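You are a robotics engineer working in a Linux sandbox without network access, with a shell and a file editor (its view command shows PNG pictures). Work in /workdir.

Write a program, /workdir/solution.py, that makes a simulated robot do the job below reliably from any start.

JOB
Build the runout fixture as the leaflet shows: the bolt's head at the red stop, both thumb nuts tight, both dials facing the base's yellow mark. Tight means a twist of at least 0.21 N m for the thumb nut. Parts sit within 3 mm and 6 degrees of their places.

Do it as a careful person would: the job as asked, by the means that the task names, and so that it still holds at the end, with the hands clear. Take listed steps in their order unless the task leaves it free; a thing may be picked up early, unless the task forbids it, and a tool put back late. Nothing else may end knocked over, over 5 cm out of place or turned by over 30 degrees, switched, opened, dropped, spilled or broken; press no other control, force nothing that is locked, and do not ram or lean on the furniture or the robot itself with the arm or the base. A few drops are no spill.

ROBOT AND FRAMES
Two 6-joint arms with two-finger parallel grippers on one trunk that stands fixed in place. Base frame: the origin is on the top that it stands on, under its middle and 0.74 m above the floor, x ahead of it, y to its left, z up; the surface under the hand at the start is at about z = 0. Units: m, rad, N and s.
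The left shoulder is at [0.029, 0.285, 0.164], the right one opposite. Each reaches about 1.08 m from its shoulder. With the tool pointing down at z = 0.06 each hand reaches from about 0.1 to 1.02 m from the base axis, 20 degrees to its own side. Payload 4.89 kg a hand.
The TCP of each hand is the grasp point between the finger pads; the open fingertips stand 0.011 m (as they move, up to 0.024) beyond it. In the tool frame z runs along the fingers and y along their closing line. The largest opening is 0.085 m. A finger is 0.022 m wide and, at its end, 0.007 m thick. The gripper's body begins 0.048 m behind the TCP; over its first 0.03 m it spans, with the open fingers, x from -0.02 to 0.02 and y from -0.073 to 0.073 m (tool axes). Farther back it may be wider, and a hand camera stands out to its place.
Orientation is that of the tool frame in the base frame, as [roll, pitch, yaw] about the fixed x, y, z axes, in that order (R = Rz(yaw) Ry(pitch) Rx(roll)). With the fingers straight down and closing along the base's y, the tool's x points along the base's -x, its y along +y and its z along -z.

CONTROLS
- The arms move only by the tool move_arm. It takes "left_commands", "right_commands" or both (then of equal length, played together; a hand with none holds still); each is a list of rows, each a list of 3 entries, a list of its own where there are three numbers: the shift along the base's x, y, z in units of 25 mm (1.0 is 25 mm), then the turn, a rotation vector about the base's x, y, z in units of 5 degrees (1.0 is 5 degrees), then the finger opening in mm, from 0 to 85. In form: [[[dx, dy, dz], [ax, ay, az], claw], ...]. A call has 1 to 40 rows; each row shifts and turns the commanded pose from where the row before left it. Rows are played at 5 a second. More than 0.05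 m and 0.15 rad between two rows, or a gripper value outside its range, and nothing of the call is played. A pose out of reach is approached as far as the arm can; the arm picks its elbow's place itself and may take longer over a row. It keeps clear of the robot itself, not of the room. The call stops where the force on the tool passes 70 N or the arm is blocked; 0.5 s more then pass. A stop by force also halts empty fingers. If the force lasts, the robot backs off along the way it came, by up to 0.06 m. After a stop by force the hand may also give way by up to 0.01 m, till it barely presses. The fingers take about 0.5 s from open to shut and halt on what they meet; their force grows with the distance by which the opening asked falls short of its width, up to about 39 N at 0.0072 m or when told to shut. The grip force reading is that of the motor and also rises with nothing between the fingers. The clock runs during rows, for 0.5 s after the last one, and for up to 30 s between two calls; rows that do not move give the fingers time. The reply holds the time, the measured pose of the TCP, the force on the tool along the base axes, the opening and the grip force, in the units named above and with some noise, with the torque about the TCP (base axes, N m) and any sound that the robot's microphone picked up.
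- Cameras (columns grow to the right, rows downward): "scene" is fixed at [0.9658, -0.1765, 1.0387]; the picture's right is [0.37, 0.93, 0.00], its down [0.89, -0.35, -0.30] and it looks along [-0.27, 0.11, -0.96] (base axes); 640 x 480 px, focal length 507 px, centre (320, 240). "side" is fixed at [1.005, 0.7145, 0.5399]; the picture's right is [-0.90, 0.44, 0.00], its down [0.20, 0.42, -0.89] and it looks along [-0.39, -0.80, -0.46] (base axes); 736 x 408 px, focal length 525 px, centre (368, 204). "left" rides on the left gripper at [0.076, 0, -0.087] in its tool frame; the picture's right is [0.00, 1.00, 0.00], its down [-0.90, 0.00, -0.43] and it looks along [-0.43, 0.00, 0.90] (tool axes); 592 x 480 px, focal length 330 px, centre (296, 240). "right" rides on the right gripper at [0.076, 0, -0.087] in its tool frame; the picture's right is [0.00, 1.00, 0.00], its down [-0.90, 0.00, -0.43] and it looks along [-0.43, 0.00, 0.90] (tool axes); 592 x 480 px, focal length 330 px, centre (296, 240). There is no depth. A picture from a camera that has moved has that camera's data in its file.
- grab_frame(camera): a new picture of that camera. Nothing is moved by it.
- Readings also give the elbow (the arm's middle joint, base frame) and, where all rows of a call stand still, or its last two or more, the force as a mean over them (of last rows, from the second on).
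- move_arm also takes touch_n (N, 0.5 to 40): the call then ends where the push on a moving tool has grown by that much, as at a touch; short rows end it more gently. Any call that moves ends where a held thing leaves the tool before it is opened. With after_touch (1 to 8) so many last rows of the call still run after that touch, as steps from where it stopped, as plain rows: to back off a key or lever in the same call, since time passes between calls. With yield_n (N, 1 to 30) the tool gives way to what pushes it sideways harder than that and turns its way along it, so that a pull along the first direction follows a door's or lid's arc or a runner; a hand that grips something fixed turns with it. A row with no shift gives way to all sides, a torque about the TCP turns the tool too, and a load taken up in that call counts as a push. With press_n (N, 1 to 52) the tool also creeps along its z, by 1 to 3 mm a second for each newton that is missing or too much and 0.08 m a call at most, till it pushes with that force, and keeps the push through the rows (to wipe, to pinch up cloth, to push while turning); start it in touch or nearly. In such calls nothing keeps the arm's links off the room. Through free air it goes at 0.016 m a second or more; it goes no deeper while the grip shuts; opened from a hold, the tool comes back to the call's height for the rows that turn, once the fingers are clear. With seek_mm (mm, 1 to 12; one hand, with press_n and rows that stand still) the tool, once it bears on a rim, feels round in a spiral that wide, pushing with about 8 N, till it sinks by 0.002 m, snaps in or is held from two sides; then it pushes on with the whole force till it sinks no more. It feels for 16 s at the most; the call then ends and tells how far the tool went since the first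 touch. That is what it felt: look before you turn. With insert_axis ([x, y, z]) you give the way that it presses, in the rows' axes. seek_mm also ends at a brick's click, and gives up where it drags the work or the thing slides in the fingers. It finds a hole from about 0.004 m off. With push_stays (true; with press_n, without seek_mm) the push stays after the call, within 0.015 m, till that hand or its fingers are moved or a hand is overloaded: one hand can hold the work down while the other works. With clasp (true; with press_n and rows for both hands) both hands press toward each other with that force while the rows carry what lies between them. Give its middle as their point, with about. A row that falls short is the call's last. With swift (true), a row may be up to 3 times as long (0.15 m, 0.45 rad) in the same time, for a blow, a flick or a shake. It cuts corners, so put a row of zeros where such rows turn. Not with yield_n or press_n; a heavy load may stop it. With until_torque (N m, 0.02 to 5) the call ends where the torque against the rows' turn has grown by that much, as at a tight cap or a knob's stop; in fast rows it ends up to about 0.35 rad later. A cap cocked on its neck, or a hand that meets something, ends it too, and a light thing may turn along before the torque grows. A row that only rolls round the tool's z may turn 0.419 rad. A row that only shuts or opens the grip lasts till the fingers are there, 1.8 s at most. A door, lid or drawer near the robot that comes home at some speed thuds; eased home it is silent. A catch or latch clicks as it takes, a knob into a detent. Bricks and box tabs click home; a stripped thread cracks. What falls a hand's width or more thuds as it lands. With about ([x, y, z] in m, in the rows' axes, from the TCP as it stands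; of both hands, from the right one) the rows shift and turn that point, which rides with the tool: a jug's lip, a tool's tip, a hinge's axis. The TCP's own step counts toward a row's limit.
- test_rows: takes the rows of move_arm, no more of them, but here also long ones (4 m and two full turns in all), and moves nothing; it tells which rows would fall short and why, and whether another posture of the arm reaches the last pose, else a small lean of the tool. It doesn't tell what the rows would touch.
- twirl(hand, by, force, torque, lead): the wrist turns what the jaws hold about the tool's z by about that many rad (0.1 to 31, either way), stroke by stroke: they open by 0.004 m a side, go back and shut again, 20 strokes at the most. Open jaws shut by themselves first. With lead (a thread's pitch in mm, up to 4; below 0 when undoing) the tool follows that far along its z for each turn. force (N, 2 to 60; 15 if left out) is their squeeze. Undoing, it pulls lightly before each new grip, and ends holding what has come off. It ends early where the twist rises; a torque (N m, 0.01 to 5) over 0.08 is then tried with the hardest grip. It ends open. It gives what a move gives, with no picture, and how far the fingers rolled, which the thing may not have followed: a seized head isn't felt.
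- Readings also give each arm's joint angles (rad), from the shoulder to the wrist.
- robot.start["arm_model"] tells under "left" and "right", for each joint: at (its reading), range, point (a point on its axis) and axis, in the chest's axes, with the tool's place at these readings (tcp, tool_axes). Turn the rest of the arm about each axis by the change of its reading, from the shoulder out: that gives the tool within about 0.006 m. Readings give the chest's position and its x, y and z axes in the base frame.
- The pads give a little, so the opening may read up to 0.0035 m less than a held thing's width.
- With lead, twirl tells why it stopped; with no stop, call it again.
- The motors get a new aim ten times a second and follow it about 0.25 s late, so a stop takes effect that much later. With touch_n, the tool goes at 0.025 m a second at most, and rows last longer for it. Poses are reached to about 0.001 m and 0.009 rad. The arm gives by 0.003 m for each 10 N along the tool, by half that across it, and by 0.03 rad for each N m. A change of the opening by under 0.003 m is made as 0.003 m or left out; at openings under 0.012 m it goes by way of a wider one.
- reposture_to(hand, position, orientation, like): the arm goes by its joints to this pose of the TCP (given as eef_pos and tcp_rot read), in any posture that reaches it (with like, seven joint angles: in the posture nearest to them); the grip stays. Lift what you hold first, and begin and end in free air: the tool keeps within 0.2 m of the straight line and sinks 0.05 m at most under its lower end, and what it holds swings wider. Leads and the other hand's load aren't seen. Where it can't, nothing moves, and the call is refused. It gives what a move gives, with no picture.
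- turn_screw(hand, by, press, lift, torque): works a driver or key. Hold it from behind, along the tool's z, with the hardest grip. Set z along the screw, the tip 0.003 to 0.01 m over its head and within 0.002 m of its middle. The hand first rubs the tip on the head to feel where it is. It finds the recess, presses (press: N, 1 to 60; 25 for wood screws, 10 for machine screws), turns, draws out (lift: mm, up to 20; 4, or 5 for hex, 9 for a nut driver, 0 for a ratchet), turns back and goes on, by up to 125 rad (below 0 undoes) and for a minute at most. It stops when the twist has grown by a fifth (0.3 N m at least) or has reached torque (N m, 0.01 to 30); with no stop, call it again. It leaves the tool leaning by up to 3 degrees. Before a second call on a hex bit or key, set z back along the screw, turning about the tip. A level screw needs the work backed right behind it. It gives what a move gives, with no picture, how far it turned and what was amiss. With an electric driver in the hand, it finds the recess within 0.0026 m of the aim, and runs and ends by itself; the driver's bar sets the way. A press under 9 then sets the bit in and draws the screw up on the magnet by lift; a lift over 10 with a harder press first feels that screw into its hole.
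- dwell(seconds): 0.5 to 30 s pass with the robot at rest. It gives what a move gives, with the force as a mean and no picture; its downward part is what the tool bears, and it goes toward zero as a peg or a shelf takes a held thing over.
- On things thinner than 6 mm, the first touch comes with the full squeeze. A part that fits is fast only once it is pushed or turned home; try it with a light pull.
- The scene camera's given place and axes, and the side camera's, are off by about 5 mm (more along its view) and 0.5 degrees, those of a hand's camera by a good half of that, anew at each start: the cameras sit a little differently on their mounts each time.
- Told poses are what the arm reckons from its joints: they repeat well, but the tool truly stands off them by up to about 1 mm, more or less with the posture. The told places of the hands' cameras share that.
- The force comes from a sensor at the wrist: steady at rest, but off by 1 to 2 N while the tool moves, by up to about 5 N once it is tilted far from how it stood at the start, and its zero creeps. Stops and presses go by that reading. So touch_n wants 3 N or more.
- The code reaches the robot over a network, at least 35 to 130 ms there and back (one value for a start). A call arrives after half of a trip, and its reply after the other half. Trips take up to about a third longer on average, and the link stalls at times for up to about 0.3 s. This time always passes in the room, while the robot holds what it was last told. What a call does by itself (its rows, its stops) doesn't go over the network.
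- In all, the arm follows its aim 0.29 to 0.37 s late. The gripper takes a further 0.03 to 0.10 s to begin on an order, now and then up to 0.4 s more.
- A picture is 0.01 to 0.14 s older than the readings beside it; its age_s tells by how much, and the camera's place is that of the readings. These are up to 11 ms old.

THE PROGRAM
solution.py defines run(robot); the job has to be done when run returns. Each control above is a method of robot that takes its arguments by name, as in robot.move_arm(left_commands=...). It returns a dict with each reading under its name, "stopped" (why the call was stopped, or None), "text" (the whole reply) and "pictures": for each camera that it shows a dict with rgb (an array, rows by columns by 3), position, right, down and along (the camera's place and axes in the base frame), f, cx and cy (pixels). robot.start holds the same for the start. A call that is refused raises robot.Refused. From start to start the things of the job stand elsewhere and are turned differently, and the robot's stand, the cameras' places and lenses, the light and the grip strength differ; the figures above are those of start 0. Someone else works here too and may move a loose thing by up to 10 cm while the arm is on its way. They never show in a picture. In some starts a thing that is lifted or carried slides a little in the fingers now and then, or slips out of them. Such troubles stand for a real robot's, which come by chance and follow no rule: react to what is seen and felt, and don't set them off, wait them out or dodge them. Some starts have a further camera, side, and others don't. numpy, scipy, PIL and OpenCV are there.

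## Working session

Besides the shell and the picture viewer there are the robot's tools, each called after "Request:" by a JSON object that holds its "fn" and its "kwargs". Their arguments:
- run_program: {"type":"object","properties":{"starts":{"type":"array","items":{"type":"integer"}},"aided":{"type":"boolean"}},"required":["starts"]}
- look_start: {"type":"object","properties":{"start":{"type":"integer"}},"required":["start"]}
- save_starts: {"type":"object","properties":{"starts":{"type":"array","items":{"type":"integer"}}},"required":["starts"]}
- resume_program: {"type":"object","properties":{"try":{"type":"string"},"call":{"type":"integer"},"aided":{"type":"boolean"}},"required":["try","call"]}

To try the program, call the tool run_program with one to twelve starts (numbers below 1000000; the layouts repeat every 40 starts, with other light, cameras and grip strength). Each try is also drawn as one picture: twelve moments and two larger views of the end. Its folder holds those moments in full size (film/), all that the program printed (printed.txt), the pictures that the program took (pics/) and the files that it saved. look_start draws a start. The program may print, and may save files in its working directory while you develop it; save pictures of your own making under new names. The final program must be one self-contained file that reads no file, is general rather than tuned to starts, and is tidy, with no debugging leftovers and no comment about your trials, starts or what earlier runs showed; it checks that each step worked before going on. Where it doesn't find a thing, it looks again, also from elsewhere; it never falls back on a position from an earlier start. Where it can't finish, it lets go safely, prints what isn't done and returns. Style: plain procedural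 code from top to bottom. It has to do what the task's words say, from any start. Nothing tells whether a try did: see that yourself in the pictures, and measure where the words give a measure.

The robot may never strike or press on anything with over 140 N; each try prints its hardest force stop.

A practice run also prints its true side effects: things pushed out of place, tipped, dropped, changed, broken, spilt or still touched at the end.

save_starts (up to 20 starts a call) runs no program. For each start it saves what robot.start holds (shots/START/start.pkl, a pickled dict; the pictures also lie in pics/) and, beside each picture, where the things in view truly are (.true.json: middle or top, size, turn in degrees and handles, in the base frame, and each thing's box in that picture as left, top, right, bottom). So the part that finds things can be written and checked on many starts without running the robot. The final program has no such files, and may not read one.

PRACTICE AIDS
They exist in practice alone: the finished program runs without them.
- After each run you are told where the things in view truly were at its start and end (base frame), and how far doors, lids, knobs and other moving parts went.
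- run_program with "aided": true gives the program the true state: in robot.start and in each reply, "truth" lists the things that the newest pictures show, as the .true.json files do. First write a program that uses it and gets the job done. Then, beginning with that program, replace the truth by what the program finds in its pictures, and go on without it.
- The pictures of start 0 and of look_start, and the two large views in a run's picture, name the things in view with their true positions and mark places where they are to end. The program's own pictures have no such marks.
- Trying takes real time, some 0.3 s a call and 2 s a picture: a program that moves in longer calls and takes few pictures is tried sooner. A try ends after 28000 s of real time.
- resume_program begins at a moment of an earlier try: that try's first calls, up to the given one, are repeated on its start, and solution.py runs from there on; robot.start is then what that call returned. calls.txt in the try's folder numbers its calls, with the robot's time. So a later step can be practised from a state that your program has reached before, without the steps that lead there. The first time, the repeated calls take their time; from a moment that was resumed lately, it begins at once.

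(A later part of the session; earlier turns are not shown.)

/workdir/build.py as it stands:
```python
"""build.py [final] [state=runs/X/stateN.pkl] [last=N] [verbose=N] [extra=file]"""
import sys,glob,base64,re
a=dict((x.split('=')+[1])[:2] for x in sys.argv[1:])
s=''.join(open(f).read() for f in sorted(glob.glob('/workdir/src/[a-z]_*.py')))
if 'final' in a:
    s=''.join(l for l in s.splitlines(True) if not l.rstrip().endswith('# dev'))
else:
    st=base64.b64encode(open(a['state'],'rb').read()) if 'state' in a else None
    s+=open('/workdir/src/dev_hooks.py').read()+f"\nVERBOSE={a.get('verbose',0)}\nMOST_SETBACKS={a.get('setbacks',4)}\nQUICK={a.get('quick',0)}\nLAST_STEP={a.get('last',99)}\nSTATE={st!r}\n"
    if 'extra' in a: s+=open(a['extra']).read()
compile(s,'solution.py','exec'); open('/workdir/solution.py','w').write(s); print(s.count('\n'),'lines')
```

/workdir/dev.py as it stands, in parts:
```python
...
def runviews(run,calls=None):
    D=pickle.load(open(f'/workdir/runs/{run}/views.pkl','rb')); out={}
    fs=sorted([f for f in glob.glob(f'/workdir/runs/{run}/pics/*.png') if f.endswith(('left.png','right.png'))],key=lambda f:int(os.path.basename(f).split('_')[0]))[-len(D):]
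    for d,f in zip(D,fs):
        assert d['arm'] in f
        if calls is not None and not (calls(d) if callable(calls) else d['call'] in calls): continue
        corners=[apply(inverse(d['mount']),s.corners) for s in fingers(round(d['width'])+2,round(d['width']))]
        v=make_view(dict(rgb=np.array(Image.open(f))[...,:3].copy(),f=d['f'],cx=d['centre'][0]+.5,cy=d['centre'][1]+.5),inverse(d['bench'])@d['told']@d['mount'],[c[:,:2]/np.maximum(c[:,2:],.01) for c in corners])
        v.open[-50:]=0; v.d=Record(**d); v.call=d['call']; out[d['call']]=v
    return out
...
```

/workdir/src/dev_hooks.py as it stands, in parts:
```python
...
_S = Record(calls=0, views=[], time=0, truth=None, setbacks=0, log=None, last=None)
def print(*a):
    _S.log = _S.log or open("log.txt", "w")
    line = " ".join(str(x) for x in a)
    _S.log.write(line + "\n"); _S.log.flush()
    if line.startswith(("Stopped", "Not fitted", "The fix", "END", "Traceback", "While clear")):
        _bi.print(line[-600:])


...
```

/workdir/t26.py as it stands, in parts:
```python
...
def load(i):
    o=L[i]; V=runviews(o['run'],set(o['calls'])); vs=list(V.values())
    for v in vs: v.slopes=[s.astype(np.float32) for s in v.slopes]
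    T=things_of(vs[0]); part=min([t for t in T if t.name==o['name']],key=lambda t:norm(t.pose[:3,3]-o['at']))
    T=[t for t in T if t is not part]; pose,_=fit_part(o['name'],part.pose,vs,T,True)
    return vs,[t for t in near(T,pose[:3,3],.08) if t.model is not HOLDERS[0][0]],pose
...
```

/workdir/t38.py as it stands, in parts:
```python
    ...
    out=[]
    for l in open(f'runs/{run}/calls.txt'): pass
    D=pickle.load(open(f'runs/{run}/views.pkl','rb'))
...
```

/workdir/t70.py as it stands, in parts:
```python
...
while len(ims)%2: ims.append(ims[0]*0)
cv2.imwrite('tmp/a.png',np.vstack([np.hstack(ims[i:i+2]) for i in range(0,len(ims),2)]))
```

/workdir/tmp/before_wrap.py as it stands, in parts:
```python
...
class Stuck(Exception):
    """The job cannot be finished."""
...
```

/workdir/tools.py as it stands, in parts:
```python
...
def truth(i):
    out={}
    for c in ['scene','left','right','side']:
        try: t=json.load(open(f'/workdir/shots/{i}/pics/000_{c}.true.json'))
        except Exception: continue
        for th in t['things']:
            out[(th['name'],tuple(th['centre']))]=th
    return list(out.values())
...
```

Request:
{"fn": "run_program", "kwargs": {"starts": [120,121,122,123,124,125,126,127]}}

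```text
start 120: the program ran to its end; ended at 1341 s after 630 calls; force stops 0; side effects: none; picture: runs/030_start120/film.png
truly, at the start (base frame, m): dowel pin middle [0.707, -0.22, 0.017], turned 122.0 degrees; dowel pin middle [0.456, -0.431, 0.006], turned 180.0 degrees; dowel pin middle [0.53, -0.245, 0.027], turned 90.0 degrees; dowel pin middle [0.556, -0.326, 0.027], turned -42.0 degrees; riser block middle [0.703, -0.33, 0.013], turned 123.0 degrees; vee block middle [0.726, -0.436, 0.015], turned -174.0 degrees; riser block middle [0.505, -0.32, 0.016], turned 10.0 degrees; vee block middle [0.342, -0.312, 0.014], turned -170.0 degrees; end stop middle [0.44, -0.312, 0.042], turned 90.0 degrees; long test bolt middle [0.65, -0.05, 0.026], turned 180.0 degrees; gauge bridge middle [0.58, -0.05, 0.024], turned 90.0 degrees; square column middle [0.645, 0.147, 0.065], turned 90.0 degrees; thick washer middle [0.645, 0.215, 0.02], turned 90.0 degrees; square column middle [0.575, 0.147, 0.065], turned 90.0 degrees; thick washer middle [0.575, 0.215, 0.02], turned 90.0 degrees; dial gauge middle [0.693, 0.142, 0.019], turned -59.0 degrees
truly, at the end (base frame, m): dowel pin middle [0.455, 0.012, 0.035], turned 114.0 degrees; dowel pin middle [0.455, -0.112, 0.035], turned 97.0 degrees; dowel pin middle [0.495, -0.112, 0.035], turned -45.0 degrees; riser block middle [0.475, 0.012, 0.036], turned 90.0 degrees; vee block middle [0.475, 0.013, 0.056], turned 90.0 degrees; riser block middle [0.475, -0.112, 0.036], turned 90.0 degrees; vee block middle [0.475, -0.112, 0.056], turned 90.0 degrees; end stop middle [0.475, -0.15, 0.05], turned 90.0 degrees; long test bolt middle [0.475, -0.057, 0.067], turned -180.0 degrees; gauge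 bridge middle [0.475, -0.051, 0.106], turned 90.0 degrees; square column middle [0.475, 0.08, 0.073], turned 88.0 degrees; thick washer middle [0.475, 0.079, 0.114], turned 105.0 degrees; square column middle [0.475, -0.18, 0.073], turned -2.0 degrees; thick washer middle [0.475, -0.18, 0.114], turned 83.0 degrees; dial gauge middle [0.475, -0.017, 0.127], turned 90.0 degrees; dial gauge middle [0.475, -0.083, 0.127], turned 90.0 degrees
Trying again: the dowel was missed: the fingers shut to 0 mm.
The fixture is built.

start 121: the program ran to its end; ended at 1320 s after 601 calls; force stops 0; side effects: none; picture: runs/030_start121/film.png
truly, at the start (base frame, m): dowel pin middle [0.434, -0.289, 0.017], turned 122.0 degrees; dowel pin middle [0.67, 0.201, 0.006], turned -93.0 degrees; dowel pin middle [0.493, -0.117, 0.027], turned -85.0 degrees; dowel pin middle [0.442, -0.122, 0.027], turned 63.0 degrees; riser block middle [0.622, -0.036, 0.016], turned 90.0 degrees; vee block middle [0.645, -0.291, 0.014], turned 147.0 degrees; riser block middle [0.472, -0.179, 0.016], turned 23.0 degrees; vee block middle [0.478, -0.306, 0.014], turned -165.0 degrees; end stop middle [0.39, -0.162, 0.042], turned 90.0 degrees; long test bolt middle [0.6, 0.1, 0.026], turned 180.0 degrees; gauge bridge middle [0.53, 0.1, 0.024], turned 90.0 degrees; square column middle [0.595, 0.297, 0.065], turned 90.0 degrees; thick washer middle [0.595, 0.365, 0.02], turned 90.0 degrees; square column middle [0.525, 0.297, 0.065], turned 90.0 degrees; thick washer middle [0.525, 0.365, 0.02], turned 90.0 degrees; dial gauge middle [0.643, 0.528, 0.01], turned 130.0 degrees
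truly, at the end (base frame, m): dowel pin middle [0.405, 0.162, 0.035], turned 121.0 degrees; dowel pin middle [0.445, 0.162, 0.035], turned -5.0 degrees; dowel pin middle [0.445, 0.038, 0.035], turned -92.0 degrees; dowel pin middle [0.405, 0.038, 0.035], turned 59.0 degrees; riser block middle [0.426, 0.038, 0.036], turned 90.0 degrees; vee block middle [0.425, 0.162, 0.056], turned 90.0 degrees; riser block middle [0.425, 0.161, 0.036], turned 90.0 degrees; vee block middle [0.425, 0.038, 0.056], turned -90.0 degrees; end stop middle [0.425, -0.001, 0.05], turned 163.0 degrees; long test bolt middle [0.425, 0.093, 0.067], turned -180.0 degrees; gauge bridge middle [0.425, 0.1, 0.106], turned 90.0 degrees; square column middle [0.425, 0.23, 0.073], turned 88.0 degrees; thick washer middle [0.425, 0.23, 0.114], turned 75.0 degrees; square column middle [0.425, -0.03, 0.073], turned 178.0 degrees; thick washer middle [0.425, -0.029, 0.114], turned 42.0 degrees; dial gauge middle [0.426, 0.067, 0.127], turned 90.0 degrees
The fixture is built.

start 122: the program ran to its end; ended at 1790 s after 806 calls; force stops 0; side effects: none; picture: runs/030_start122/film.png
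truly, at the start (base frame, m): dowel pin middle [0.321, -0.162, 0.017], turned 60.0 degrees; dowel pin middle [0.66, -0.175, 0.006], turned -90.0 degrees; dowel pin middle [0.509, -0.115, 0.027], turned 66.0 degrees; dowel pin middle [0.429, -0.128, 0.027], turned -172.0 degrees; riser block middle [0.544, -0.267, 0.015], turned 29.0 degrees; vee block middle [0.461, -0.297, 0.014], turned 98.0 degrees; riser block middle [0.485, -0.162, 0.016], turned 90.0 degrees; vee block middle [0.68, -0.055, 0.015], turned 14.0 degrees; end stop middle [0.39, -0.162, 0.042], turned 90.0 degrees; long test bolt middle [0.6, 0.1, 0.026], turned 180.0 degrees; gauge bridge middle [0.53, 0.1, 0.024], turned 90.0 degrees; square column middle [0.595, 0.297, 0.065], turned 90.0 degrees; thick washer middle [0.595, 0.365, 0.02], turned 90.0 degrees; square column middle [0.525, 0.297, 0.065], turned 90.0 degrees; thick washer middle [0.525, 0.365, 0.02], turned 90.0 degrees; dial gauge middle [0.367, 0.381, 0.02], turned -67.0 degrees
truly, at the end (base frame, m): dowel pin middle [0.405, 0.162, 0.035], turned 72.0 degrees; dowel pin middle [0.445, 0.162, 0.035], turned -120.0 degrees; dowel pin middle [0.445, 0.038, 0.035], turned 63.0 degrees; dowel pin middle [0.405, 0.038, 0.035], turned -176.0 degrees; riser block middle [0.425, 0.163, 0.036], turned 90.0 degrees; vee block middle [0.425, 0.038, 0.056], turned 90.0 degrees; riser block middle [0.425, 0.038, 0.036], turned 90.0 degrees; vee block middle [0.425, 0.163, 0.056], turned -90.0 degrees; end stop middle [0.425, 0.0, 0.05], turned 89.0 degrees; long test bolt middle [0.425, 0.092, 0.067], turned -180.0 degrees; gauge bridge middle [0.424, 0.1, 0.106], turned 90.0 degrees; square column middle [0.425, 0.23, 0.073],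 turned 88.0 degrees; thick washer middle [0.425, 0.23, 0.114], turned 85.0 degrees; square column middle [0.425, -0.03, 0.073], turned -2.0 degrees; thick washer middle [0.425, -0.03, 0.114], turned 90.0 degrees; dial gauge middle [0.425, 0.067, 0.127], turned 90.0 degrees
Trying again: the dial slipped out of the fingers.
Trying again: the dial slipped out of the fingers.
Trying again: the vee slipped out of the fingers.
Trying again: the bolt slipped out of the fingers.
The fixture is built.

start 123: the program ran to its end; ended at 1384 s after 630 calls; force stops 0; side effects: none; picture: runs/030_start123/film.png
truly, at the start (base frame, m): dowel pin middle [0.416, -0.182, 0.027], turned 103.0 degrees; dowel pin middle [0.63, -0.041, 0.027], turned -80.0 degrees; dowel pin middle [0.446, -0.085, 0.027], turned -161.0 degrees; dowel pin middle [0.421, -0.154, 0.027], turned -87.0 degrees; riser block middle [0.509, -0.328, 0.006], turned -109.0 degrees; vee block middle [0.563, -0.25, 0.024], turned 14.0 degrees; riser block middle [0.485, -0.162, 0.016], turned 90.0 degrees; vee block middle [0.322, -0.18, 0.02], turned -124.0 degrees; end stop middle [0.39, -0.162, 0.042], turned 90.0 degrees; long test bolt middle [0.6, 0.1, 0.026], turned 180.0 degrees; gauge bridge middle [0.53, 0.1, 0.024], turned 90.0 degrees; square column middle [0.595, 0.297, 0.065], turned 90.0 degrees; thick washer middle [0.595, 0.365, 0.02], turned 90.0 degrees; square column middle [0.525, 0.297, 0.065], turned 90.0 degrees; thick washer middle [0.525, 0.365, 0.02], turned 90.0 degrees; dial gauge middle [0.354, 0.405, 0.02], turned 14.0 degrees
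truly, at the end (base frame, m): dowel pin middle [0.445, 0.162, 0.035], turned 107.0 degrees; dowel pin middle [0.405, 0.163, 0.035], turned -77.0 degrees; dowel pin middle [0.405, 0.038, 0.035], turned -165.0 degrees; dowel pin middle [0.445, 0.038, 0.035], turned -90.0 degrees; riser block middle [0.425, 0.163, 0.036], turned -90.0 degrees; vee block middle [0.425, 0.163, 0.056], turned 90.0 degrees; riser block middle [0.426, 0.038, 0.036], turned 90.0 degrees; vee block middle [0.425, 0.038, 0.056], turned -90.0 degrees; end stop middle [0.425, 0.0, 0.05], turned 88.0 degrees; long test bolt middle [0.425, 0.093, 0.067], turned -180.0 degrees; gauge bridge middle [0.426, 0.1, 0.106], turned 90.0 degrees; square column middle [0.425, 0.23, 0.073], turned 88.0 degrees; thick washer middle [0.426, 0.23, 0.114], turned 104.0 degrees; square column middle [0.425, -0.03, 0.073], turned 178.0 degrees; thick washer middle [0.426, -0.03, 0.114], turned 90.0 degrees; dial gauge middle [0.426, 0.067, 0.127], turned 90.0 degrees
Trying again: the nut slipped out of the fingers.
The fixture is built.

start 124: the program ran to its end; ended at 1381 s after 621 calls; force stops 0; side effects: none; picture: runs/030_start124/film.png
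truly, at the start (base frame, m): dowel pin middle [0.543, -0.052, 0.027], turned 126.0 degrees; dowel pin middle [0.726, -0.104, 0.017], turned -86.0 degrees; dowel pin middle [0.545, -0.166, 0.027], turned -45.0 degrees; dowel pin middle [0.542, -0.224, 0.027], turned -151.0 degrees; riser block middle [0.449, -0.3, 0.016], turned 88.0 degrees; vee block middle [0.686, -0.286, 0.024], turned 98.0 degrees; riser block middle [0.489, -0.216, 0.016], turned 151.0 degrees; vee block middle [0.579, -0.341, 0.019], turned 44.0 degrees; end stop middle [0.44, -0.212, 0.042], turned 90.0 degrees; long test bolt middle [0.65, 0.05, 0.026], turned 180.0 degrees; gauge bridge middle [0.58, 0.05, 0.024], turned 90.0 degrees; square column middle [0.645, 0.247, 0.065], turned 90.0 degrees; thick washer middle [0.645, 0.315, 0.02], turned 90.0 degrees; square column middle [0.575, 0.247, 0.065], turned 90.0 degrees; thick washer middle [0.575, 0.315, 0.02], turned 90.0 degrees; dial gauge middle [0.4, 0.404, 0.02], turned -33.0 degrees
truly, at the end (base frame, m): dowel pin middle [0.455, -0.012, 0.035], turned 129.0 degrees; dowel pin middle [0.455, 0.112, 0.035], turned -90.0 degrees; dowel pin middle [0.495, -0.012, 0.035], turned -46.0 degrees; dowel pin middle [0.495, 0.112, 0.035], turned -156.0 degrees; riser block middle [0.476, 0.112, 0.036], turned 90.0 degrees; vee block middle [0.476, -0.012, 0.056], turned 90.0 degrees; riser block middle [0.475, -0.012, 0.036], turned 90.0 degrees; vee block middle [0.475, 0.112, 0.056], turned 90.0 degrees; end stop middle [0.475, -0.05, 0.05], turned 90.0 degrees; long test bolt middle [0.475, 0.043, 0.067], turned -180.0 degrees; gauge bridge middle [0.475, 0.05, 0.106], turned 90.0 degrees; square column middle [0.475, 0.18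, 0.073], turned 88.0 degrees; thick washer middle [0.475, 0.18, 0.114], turned 105.0 degrees; square column middle [0.475, -0.08, 0.073], turned 178.0 degrees; thick washer middle [0.475, -0.079, 0.114], turned 75.0 degrees; dial gauge middle [0.475, 0.083, 0.127], turned 90.0 degrees
Trying again: the vee has been moved.
The fixture is built.

start 125: the program ran to its end; ended at 1650 s after 734 calls; force stops 0; side effects: none; picture: runs/030_start125/film.png
truly, at the start (base frame, m): dowel pin middle [0.334, -0.161, 0.017], turned -149.0 degrees; dowel pin middle [0.33, -0.226, 0.017], turned 5.0 degrees; dowel pin middle [0.48, -0.095, 0.027], turned 90.0 degrees; dowel pin middle [0.484, -0.121, 0.027], turned -16.0 degrees; riser block middle [0.552, -0.324, 0.006], turned 113.0 degrees; vee block middle [0.659, -0.237, 0.02], turned 162.0 degrees; riser block middle [0.485, -0.162, 0.016], turned 90.0 degrees; vee block middle [0.418, -0.272, 0.022], turned -17.0 degrees; end stop middle [0.39, -0.162, 0.042], turned 90.0 degrees; long test bolt middle [0.6, 0.1, 0.026], turned 180.0 degrees; gauge bridge middle [0.53, 0.1, 0.024], turned 90.0 degrees; square column middle [0.595, 0.297, 0.065], turned 90.0 degrees; thick washer middle [0.595, 0.365, 0.02], turned 90.0 degrees; square column middle [0.525, 0.297, 0.065], turned 90.0 degrees; thick washer middle [0.525, 0.365, 0.02], turned 90.0 degrees; dial gauge middle [0.614, 0.233, 0.02], turned -80.0 degrees
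truly, at the end (base frame, m): dowel pin middle [0.405, 0.162, 0.035], turned -162.0 degrees; dowel pin middle [0.445, 0.162, 0.035], turned 10.0 degrees; dowel pin middle [0.405, 0.038, 0.035], turned 93.0 degrees; dowel pin middle [0.445, 0.038, 0.035], turned -11.0 degrees; riser block middle [0.425, 0.163, 0.036], turned 90.0 degrees; vee block middle [0.425, 0.163, 0.056], turned 90.0 degrees; riser block middle [0.425, 0.039, 0.036], turned 90.0 degrees; vee block middle [0.425, 0.039, 0.056], turned -90.0 degrees; end stop middle [0.425, 0.0, 0.05], turned 96.0 degrees; long test bolt middle [0.425, 0.092, 0.067], turned 180.0 degrees; gauge bridge middle [0.425, 0.1, 0.106], turned 90.0 degrees; square column middle [0.425, 0.23, 0.073], turned 88.0 degrees; thick washer middle [0.425, 0.23, 0.114], turned 95.0 degrees; square column middle [0.425, -0.03, 0.073], turned 178.0 degrees; thick washer middle [0.425, -0.03, 0.114], turned 118.0 degrees; dial gauge middle [0.426, 0.067, 0.127], turned 90.0 degrees
Trying again: the dial slipped out of the fingers.
Trying again: the riser slipped out of the fingers.
Trying again: the vee slipped out of the fingers.
The fixture is built.

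start 126: the program ran to its end; ended at 4113 s after 2432 calls; force stops 1, the hardest at 98 N; side effects: none; picture: runs/030_start126/film.png
truly, at the start (base frame, m): dowel pin middle [0.489, -0.399, 0.027], turned 84.0 degrees; dowel pin middle [0.712, -0.42, 0.017], turned 168.0 degrees; dowel pin middle [0.569, -0.316, 0.027], turned 8.0 degrees; dowel pin middle [0.444, -0.327, 0.027], turned 17.0 degrees; riser block middle [0.635, -0.362, 0.016], turned 90.0 degrees; vee block middle [0.627, -0.497, 0.014], turned -105.0 degrees; riser block middle [0.5, -0.333, 0.016], turned -154.0 degrees; vee block middle [0.499, -0.499, 0.014], turned -171.0 degrees; end stop middle [0.44, -0.362, 0.042], turned 90.0 degrees; long test bolt middle [0.651, -0.1, 0.026], turned -180.0 degrees; gauge bridge middle [0.58, -0.1, 0.024], turned 90.0 degrees; square column middle [0.645, 0.097, 0.065], turned 90.0 degrees; thick washer middle [0.645, 0.165, 0.02], turned 90.0 degrees; square column middle [0.575, 0.097, 0.065], turned 90.0 degrees; thick washer middle [0.575, 0.165, 0.02], turned 90.0 degrees; dial gauge middle [0.396, 0.189, 0.019], turned 59.0 degrees
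truly, at the end (base frame, m): dowel pin middle [0.429, -0.172, 0.006], turned -100.0 degrees; dowel pin middle [0.455, -0.162, 0.027], turned -161.0 degrees; dowel pin middle [0.427, -0.191, 0.006], turned 101.0 degrees; dowel pin middle [0.444, -0.102, 0.006], turned -104.0 degrees; riser block middle [0.649, -0.401, 0.016], turned 81.0 degrees; vee block middle [0.626, -0.512, 0.014], turned -100.0 degrees; riser block middle [0.521, -0.351, 0.016], turned -163.0 degrees; vee block middle [0.496, -0.51, 0.014], turned -176.0 degrees; end stop middle [0.457, -0.369, 0.042], turned 81.0 degrees; long test bolt middle [0.706, -0.144, 0.026], turned 170.0 degrees; gauge bridge middle [0.637, -0.133, 0.024], turned 81.0 degrees; square column middle [0.734, 0.05, 0.065], turned 80.0 degrees; thick washer middle [0.745, 0.117, 0.02], turned 80.0 degrees; square column middle [0.665, 0.062, 0.065], turned 80.0 degrees; thick washer middle [0.676, 0.129, 0.02], turned 81.0 degrees; dial gauge middle [0.514, 0.164, 0.023], turned 61.0 degrees
Trying again: the left arm did not get there (stopped in row 16 (left hand): the force on the tool passed its limit at 98 N (the readings are from after the stop); the commanded pose is now the measured one).
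Trying again: the dial is not where it was.
Trying again: the dial is not where it was.
Trying again: the dial is not where it was.
Trying again: the dowel is not where it was.
Trying again: the dowel is not where it was.
Trying again: the dowel is not where it was.
Trying again: the dowel slipped out of the fingers.
Trying again: the dowel could not be reached: the fingers met something.
Trying again: the dowel is not where it was.
Trying again: the dowel slipped out of the fingers.
Trying again: the dowel was missed: the fingers shut to 0 mm.
Trying again: the dowel has been moved.
Trying again: the dowel has been moved.
Trying again: the dowel has been moved.
Trying again: the dowel was missed: the fingers shut to 0 mm.
Stopped: too much went wrong.
Not fitted: dowel, dowel, dowel, riser, riser, vee, vee, stop, bolt, column, column, bridge, washer, washer, nut, nut, dial, dial.

start 127: the program ran to its end; ended at 1443 s after 628 calls; force stops 0; side effects: none; picture: runs/030_start127/film.png
truly, at the start (base frame, m): dowel pin middle [0.475, -0.279, 0.027], turned 131.0 degrees; dowel pin middle [0.644, -0.35, 0.017], turned 20.0 degrees; dowel pin middle [0.542, -0.168, 0.027], turned 34.0 degrees; dowel pin middle [0.441, -0.181, 0.027], turned 158.0 degrees; riser block middle [0.672, -0.09, 0.016], turned -151.0 degrees; vee block middle [0.608, -0.293, 0.024], turned 123.0 degrees; riser block middle [0.502, -0.221, 0.016], turned -51.0 degrees; vee block middle [0.379, -0.269, 0.02], turned 162.0 degrees; end stop middle [0.44, -0.212, 0.042], turned 90.0 degrees; long test bolt middle [0.65, 0.05, 0.026], turned 180.0 degrees; gauge bridge middle [0.58, 0.05, 0.024], turned 90.0 degrees; square column middle [0.645, 0.247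, 0.065], turned 90.0 degrees; thick washer middle [0.645, 0.315, 0.02], turned 90.0 degrees; square column middle [0.575, 0.247, 0.065], turned 90.0 degrees; thick washer middle [0.575, 0.315, 0.02], turned 90.0 degrees; dial gauge middle [0.51, 0.321, 0.02], turned -139.0 degrees
truly, at the end (base frame, m): dowel pin middle [0.455, 0.112, 0.035], turned 138.0 degrees; dowel pin middle [0.495, 0.112, 0.035], turned -7.0 degrees; dowel pin middle [0.495, -0.012, 0.035], turned 34.0 degrees; dowel pin middle [0.455, -0.012, 0.035], turned 151.0 degrees; riser block middle [0.476, 0.112, 0.036], turned -90.0 degrees; vee block middle [0.475, -0.012, 0.056], turned 90.0 degrees; riser block middle [0.475, -0.012, 0.036], turned -90.0 degrees; vee block middle [0.476, 0.112, 0.056], turned 90.0 degrees; end stop middle [0.475, -0.05, 0.05], turned 88.0 degrees; long test bolt middle [0.475, 0.043, 0.067], turned 180.0 degrees; gauge bridge middle [0.474, 0.05, 0.106], turned 90.0 degrees; square column middle [0.475, 0.18, 0.073], turned 89.0 degrees; thick washer middle [0.474, 0.18, 0.114], turned 98.0 degrees; square column middle [0.475, -0.08, 0.073], turned -2.0 degrees; thick washer middle [0.475, -0.08, 0.114], turned 92.0 degrees; dial gauge middle [0.475, 0.017, 0.127], turned 90.0 degrees
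The fixture is built.
```

```bash
cd /workdir
head -125 runs/030_start126/calls.txt | tail -62 | cut -c1-230; ls runs/030_start126 runs/030_start126/film; ls runs/030_start126/pics | head -100 | tr '\n' ' '
```

```text
64 91.9 s move_arm
65 92.0 s grab_frame
66 94.8 s move_arm
67 94.9 s grab_frame
68 96.7 s move_arm
69 96.8 s grab_frame
70 98.5 s move_arm
71 98.7 s grab_frame
72 100.4 s move_arm
73 100.6 s grab_frame
74 102.3 s move_arm
75 102.5 s grab_frame
76 104.7 s move_arm
77 104.8 s grab_frame
78 107.6 s move_arm
79 107.7 s grab_frame
80 140.6 s move_arm
81 140.8 s grab_frame
82 142.7 s move_arm
83 142.8 s grab_frame
84 144.6 s move_arm
85 144.7 s grab_frame
86 176.4 s move_arm
87 176.6 s grab_frame
88 178.5 s move_arm
89 179.8 s move_arm
90 180.0 s grab_frame
91 181.6 s move_arm
92 184.8 s move_arm
93 185.0 s grab_frame
94 187.4 s move_arm
95 187.5 s grab_frame
96 190.0 s move_arm
97 190.1 s grab_frame
98 193.1 s move_arm
99 194.4 s move_arm
100 196.0 s move_arm
101 196.1 s grab_frame
102 228.4 s move_arm
103 228.6 s grab_frame
104 230.5 s move_arm
105 230.6 s grab_frame
106 232.4 s move_arm
107 232.5 s grab_frame
108 264.2 s move_arm
109 264.4 s grab_frame
110 266.6 s move_arm
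111 268.4 s move_arm
112 268.6 s grab_frame
113 270.2 s move_arm
114 274.0 s move_arm
115 276.4 s move_arm
116 279.1 s move_arm
117 282.3 s move_arm
118 283.6 s move_arm
119 285.2 s move_arm
120 287.1 s move_arm
121 287.2 s grab_frame
122 289.2 s move_arm
123 289.3 s grab_frame
124 291.1 s move_arm
125 291.2 s grab_frame
runs/030_start126:
calls.txt
film
film.png
pics
printed.txt
solution.py

runs/030_start126/film:
00_0s.png
01_49s.png
02_105s.png
03_319s.png
04_551s.png
05_945s.png
06_1520s.png
07_1869s.png
08_2298s.png
09_2827s.png
10_3480s.png
11_4113s.png
000_left.json 000_left.png 000_right.json 000_right.png 000_scene.json 000_scene.png 000_side.json 000_side.png 004_right.json 004_right.png 005_right.json 005_right.png 007_right.json 007_right.png 010_right.json 010_right.png 012_right.json 012_right.png 015_right.json 015_right.png 017_right.json 017_right.png 019_right.json 019_right.png 022_right.json 022_right.png 024_right.json 024_right.png 027_right.json 027_right.png 029_right.json 029_right.png 032_right.json 032_right.png 034_right.json 034_right.png 037_right.json 037_right.png 039_right.json 039_right.png 041_right.json 041_right.png 044_right.json 044_right.png 046_right.json 046_right.png 048_right.json 048_right.png 051_right.json 051_right.png 055_left.json 055_left.png 057_left.json 057_left.png 060_left.json 060_left.png 062_left.json 062_left.png 064_left.json 064_left.png 067_left.json 067_left.png 069_left.json 069_left.png 071_left.json 071_left.png 074_left.json 074_left.png 076_left.json 076_left.png 079_left.json 079_left.png 081_left.json 081_left.png 083_left.json 083_left.png 086_left.json 086_left.png 088_left.json 088_left.png 090_left.json 090_left.png 093_left.json 093_left.png 095_left.json 095_left.png 098_left.json 098_left.png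 1003_right.json 1003_right.png 1005_right.json 1005_right.png 1007_right.json 1007_right.png 100_left.json 100_left.png 1010_right.json 1010_right.png 1012_right.json 1012_right.png 
```

View /workdir/runs/030_start126/film.png

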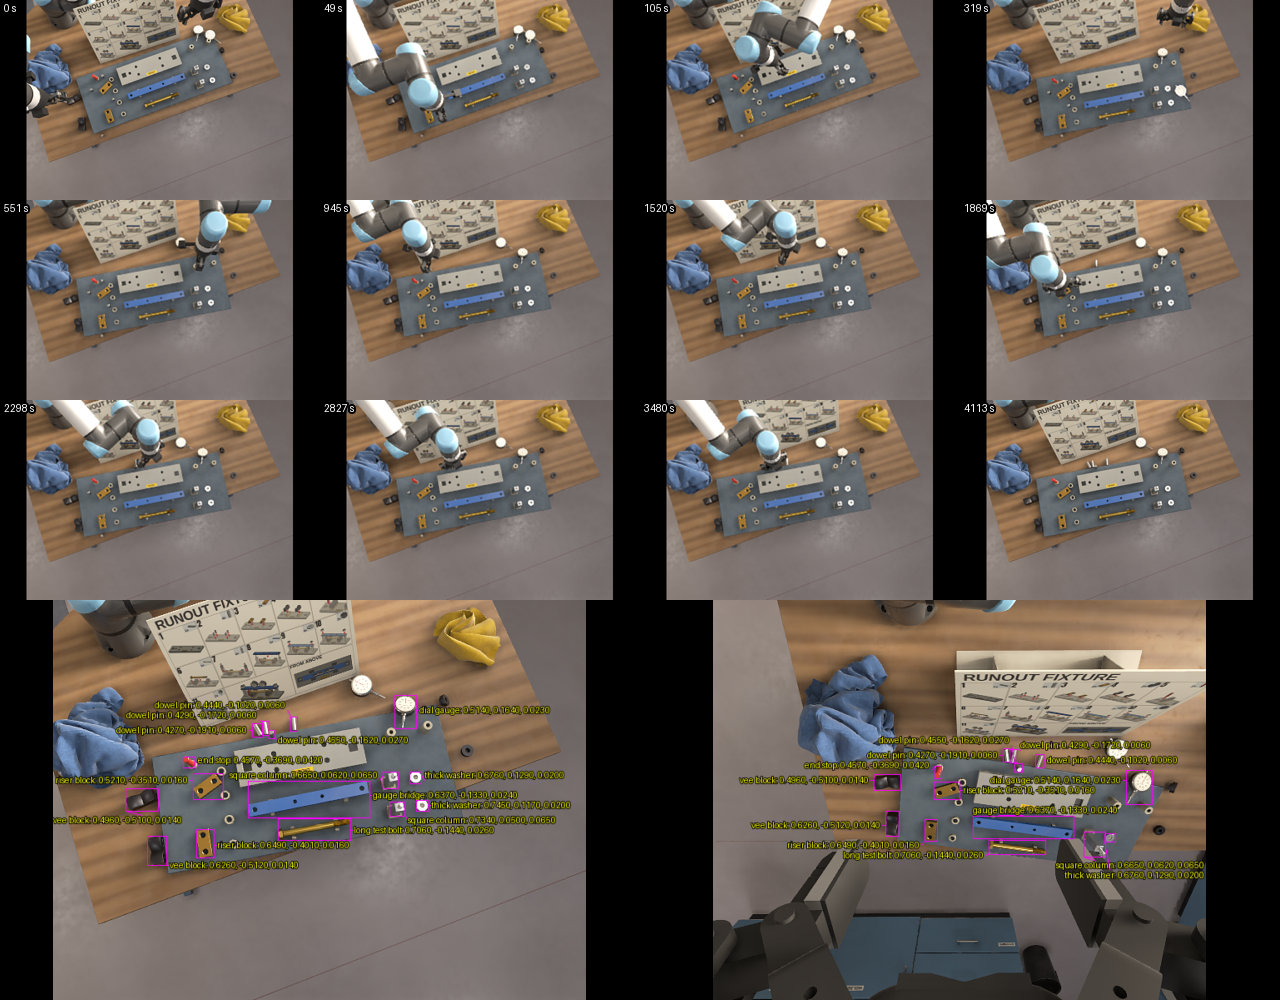

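```bash
cd /workdir && cat > t74.py <<'EOF'
"""t74.py run lo hi: raw pictures of a final-build run by call number"""
import sys,glob,os,json,numpy as np,cv2
from PIL import Image
run,lo,hi=sys.argv[1],int(sys.argv[2]),int(sys.argv[3])
calls=[l.split() for l in open(f'runs/{run}/calls.txt') if 'grab_frame' in l]
fs=sorted([f for f in glob.glob(f'runs/{run}/pics/*.png') if not os.path.basename(f).startswith('000_')],key=lambda f:int(os.path.basename(f).split('_')[0]))
print(len(calls),len(fs)); ims=[]
for c,f in zip(calls,fs):
    if lo<=int(c[0])<=hi:
        j=json.load(open(f[:-4]+'.json')); print(c[0],c[1],os.path.basename(f),{k:np.round(v,3).tolist() for k,v in j.items() if k in('position','along')})
        im=cv2.resize(np.array(Image.open(f))[...,:3],None,fx=.7,fy=.7,interpolation=cv2.INTER_AREA); cv2.putText(im,c[0],(5,20),0,.7,(255,255,0),2); ims.append(im)
while len(ims)%4: ims.append(ims[0]*0)
Image.fromarray(np.vstack([np.hstack(ims[i:i+4]) for i in range(0,len(ims),4)])).save('tmp/a.png')
EOF
python t74.py 030_start126 81 125; cat runs/030_start126/pics/100_left.json
```

```text
852 852
81 140.8 098_left.png {'position': [0.404, 0.172, 0.197], 'along': [0.428, 0.047, -0.903]}
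83 142.8 100_left.png {'position': [0.39, 0.301, 0.197], 'along': [0.428, 0.046, -0.902]}
85 144.7 102_left.png {'position': [0.324, 0.229, 0.189], 'along': [0.428, 0.047, -0.903]}
87 176.6 105_left.png {'position': [0.35, 0.234, 0.151], 'along': [0.427, 0.035, -0.904]}
90 180.0 108_left.png {'position': [0.35, 0.235, 0.123], 'along': [0.433, 0.033, -0.901]}
93 185.0 111_left.png {'position': [0.524, 0.22, 0.148], 'along': [0.429, 0.008, -0.903]}
95 187.5 114_left.png {'position': [0.524, 0.218, 0.153], 'along': [0.421, 0.016, -0.907]}
97 190.1 116_left.png {'position': [0.524, 0.219, 0.151], 'along': [0.421, 0.016, -0.907]}
101 196.1 120_left.png {'position': [0.525, 0.22, 0.151], 'along': [0.418, 0.005, -0.909]}
103 228.6 123_left.png {'position': [0.368, 0.269, 0.193], 'along': [0.419, -0.098, -0.903]}
105 230.6 125_left.png {'position': [0.338, 0.143, 0.193], 'along': [0.418, -0.096, -0.903]}
107 232.5 127_left.png {'position': [0.282, 0.224, 0.185], 'along': [0.419, -0.098, -0.903]}
109 264.4 130_left.png {'position': [0.311, 0.238, 0.143], 'along': [0.441, -0.231, -0.867]}
112 268.6 133_left.png {'position': [0.314, 0.241, 0.112], 'along': [0.444, -0.225, -0.867]}
121 287.2 143_left.png {'position': [0.44, 0.148, 0.196], 'along': [0.308, -0.301, -0.903]}
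123 289.3 145_left.png {'position': [0.531, 0.241, 0.195], 'along': [0.308, -0.301, -0.902]}
125 291.2 147_left.png {'position': [0.433, 0.246, 0.186], 'along': [0.309, -0.301, -0.902]}
{"position": [0.3901, 0.301, 0.197], "right": [-0.1119, 0.9937, -0.0023], "down": [0.8967, 0.1019, 0.4309], "along": [0.4283, 0.046, -0.9024], "f": 329.8, "cx": 296.0, "cy": 240.0, "age_s": 0.045}
```

View /workdir/tmp/a.png

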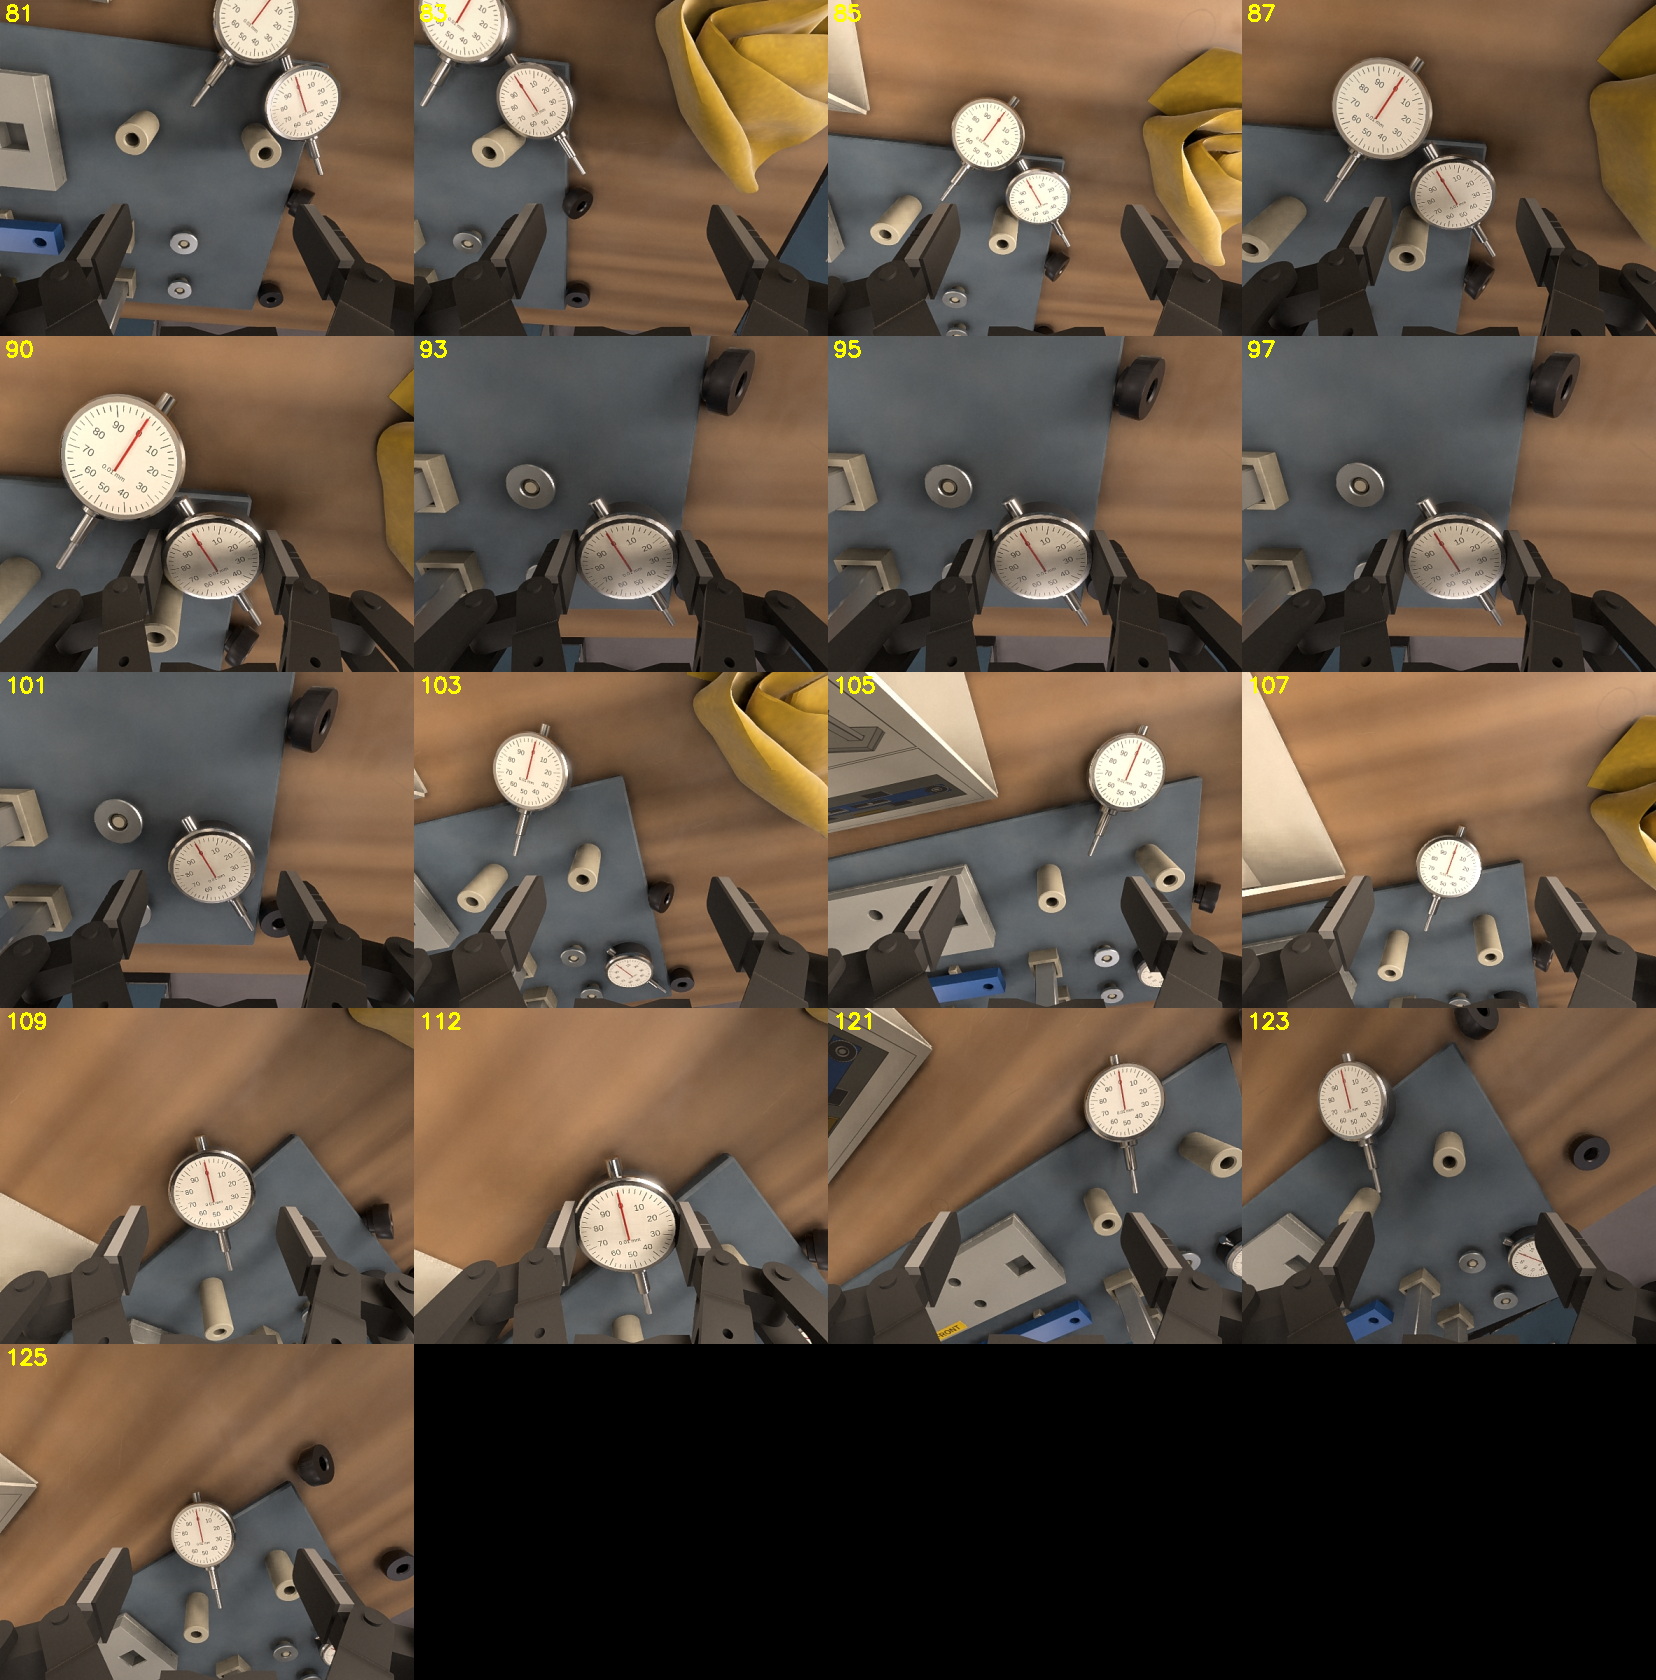

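```bash
cd /workdir && python - <<'EOF'
import tools
for t in tools.truth(6):
    if 'dial' in t['name']: print(t)
EOF
grep -l . runs/*start6/log.txt runs/*start46/log.txt 2>/dev/null
cat > probe.py <<'EOF'
def run(robot):
    print(robot.start["text"][:1500])
    for camera in ("scene", "left", "side"):
        try:
            r = robot.grab_frame(camera=camera)
        except robot.Refused as e:
            print(camera, e); continue
        T = r.get("truth") or []
        for t in (T["things"] if isinstance(T, dict) else T):
            if camera == "scene" and ("dial" in t["name"] or "column" in t["name"] or "stop" in t["name"]): print(t)
EOF
cp probe.py solution.py
```

```text
{'name': 'dial gauge', 'centre': [0.396, 0.189, 0.019], 'size': [0.054, 0.019, 0.102], 'yaw': 59.0, 'tilt': 102, 'foot_top_z': [-0.004, 0.042], 'box': [302, 175, 328, 189]}
runs/020_start6/log.txt
```

Request:
{"fn": "resume_program", "kwargs": {"try": "030_start126", "call": 114, "aided": true}}

```text
start 126: the program ran to its end; ended at 274 s after 3 calls; force stops 1, the hardest at 98 N; side effects: runout column1 is still touched; runout dial0 is still touched; picture: runs/031_start126/film.png
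truly, at the start (base frame, m): dowel pin middle [0.489, -0.399, 0.027], turned 84.0 degrees; dowel pin middle [0.712, -0.42, 0.017], turned 168.0 degrees; dowel pin middle [0.569, -0.316, 0.027], turned 8.0 degrees; dowel pin middle [0.444, -0.327, 0.027], turned 17.0 degrees; riser block middle [0.635, -0.362, 0.016], turned 90.0 degrees; vee block middle [0.627, -0.497, 0.014], turned -105.0 degrees; riser block middle [0.5, -0.333, 0.016], turned -154.0 degrees; vee block middle [0.499, -0.499, 0.014], turned -171.0 degrees; end stop middle [0.44, -0.362, 0.042], turned 90.0 degrees; long test bolt middle [0.651, -0.1, 0.026], turned -180.0 degrees; gauge bridge middle [0.58, -0.1, 0.024], turned 90.0 degrees; square column middle [0.645, 0.097, 0.065], turned 90.0 degrees; thick washer middle [0.645, 0.165, 0.02], turned 90.0 degrees; square column middle [0.575, 0.097, 0.065], turned 90.0 degrees; thick washer middle [0.575, 0.165, 0.02], turned 90.0 degrees; dial gauge middle [0.396, 0.189, 0.019], turned 59.0 degrees
truly, at the end (base frame, m): dowel pin middle [0.499, -0.414, 0.027], turned 74.0 degrees; dowel pin middle [0.712, -0.42, 0.017], turned 168.0 degrees; dowel pin middle [0.591, -0.345, 0.027], turned -2.0 degrees; dowel pin middle [0.466, -0.335, 0.027], turned 8.0 degrees; riser block middle [0.649, -0.401, 0.016], turned 81.0 degrees; vee block middle [0.626, -0.512, 0.014], turned -100.0 degrees; riser block middle [0.52, -0.351, 0.016], turned -163.0 degrees; vee block middle [0.496, -0.51, 0.014], turned -176.0 degrees; end stop middle [0.456, -0.369, 0.042], turned 81.0 degrees; long test bolt middle [0.706, -0.144, 0.026], turned 170.0 degrees; gauge bridge middle [0.636, -0.133, 0.024], turned 81.0 degrees; square column middle [0.734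, 0.05, 0.065], turned 80.0 degrees; thick washer middle [0.745, 0.117, 0.02], turned 80.0 degrees; square column middle [0.673, 0.05, 0.068], turned 80.0 degrees; thick washer middle [0.676, 0.129, 0.02], turned 81.0 degrees; dial gauge middle [0.654, 0.034, 0.096], turned 63.0 degrees
time: 274.0
left_eef_pos: [0.6416, 0.0394, 0.1096]
left_tcp_rot: [3.088, -0.156, 2.438]
left_wrist_force: [-4.7, 2.2, -0.5]
left_ft_torque: [0.12, 0.04, 0.09]
left_gripper_width: 0.0521
left_grasp_force: 28.5
left_joint angles: [0.419, 0.641, 0.0, 1.304, 1.81, 1.667, -0.283]
left_elbow: [0.2899, 0.31, 0.505]
right_eef_pos: [0.3007, -0.3096, 0.62]
right_tcp_rot: [-3.138, -0.002, 3.136]
right_wrist_force: [0.4, 0.4, -0.2]
right_ft_torque: [-0.04, 0.05, 0.02]
right_gripper_width: 0.0853
right_grasp_force: 0.0
right_joint angles: [-0.098, -0.311, 0.0, 1.035, 0.721, 1.574, -0.093]
right_elbow: [-0.0689, -0.4001, 0.5689]
left joints allow a turn about the tool's z of: [2.618, -3.316]
chest position: [0.0003, -0.0001, 0.1639]
chest axes: [[1.0, -0.0003, 0.0], [0.0003, 1.0, 0.0], [0.0, 0.0, 1.0]]
stops so far: 1, the hardest at 98 N
stopped in row 16 (left hand): the force on the tool passed its limit at 98 N (the readings are from after the stop); the commanded pose is now the measured one
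{'name': 'end stop', 'centre': [0.456, -0.369, 0.042], 'size': [0.014, 0.014, 0.064], 'yaw': 81.0, 'tilt': 0, 'foot_top_z': [0.01, 0.074]}
{'name': 'square column', 'centre': [0.734, 0.05, 0.065], 'size': [0.02, 0.02, 0.11], 'yaw': 80.0, 'tilt': 0, 'foot_top_z': [0.01, 0.12]}
{'name': 'square column', 'centre': [0.673, 0.05, 0.068], 'size': [0.02, 0.02, 0.11], 'yaw': 80.0, 'tilt': 15, 'foot_top_z': [0.011, 0.124]}
{'name': 'dial gauge', 'centre': [0.654, 0.034, 0.096], 'size': [0.054, 0.019, 0.102], 'yaw': 63.0, 'tilt': 92, 'foot_top_z': [0.083, 0.108]}
```

```bash
cd /workdir
cat > tmp/extra_stop.py <<'EOF'
_take = take
def take(job, part, plan):
    _S.takes = getattr(_S, "takes", 0) + 1
    if _S.takes > 1: raise Stuck("dev stop")
    _take(job, part, plan)
EOF
python build.py verbose=1 extra=tmp/extra_stop.py; grep -h calibrated runs/028_*/log.txt | awk '{print $NF}' | tr '\n' ' '; grep -h "CHECKPOINT call [0-9][0-9] " runs/02[3-8]_*/log.txt | grep -v "missing \[\]"
```

```text
2096 lines
0.7724580227516661 0.7428499139812427 0.7610010125543708 0.7635693099078289 0.78395374441005 0.7854573235694688 0.7582090698165201 0.7395194583134275 0.7699279445802746 0.8091110589108187 0.7412677829689288 0.7155304790795269 0.7505154852233225 0.727899876224784 0.7504942220471383 0.7449963794938531 CHECKPOINT call 79 done 0 t100 cpu68 missing ['dial']
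CHECKPOINT call 85 done 0 t149 cpu70 missing ['dial']
CHECKPOINT call 79 done 0 t105 cpu74 missing ['column', 'dial']
CHECKPOINT call 95 done 0 t157 cpu161 missing ['dial']
```

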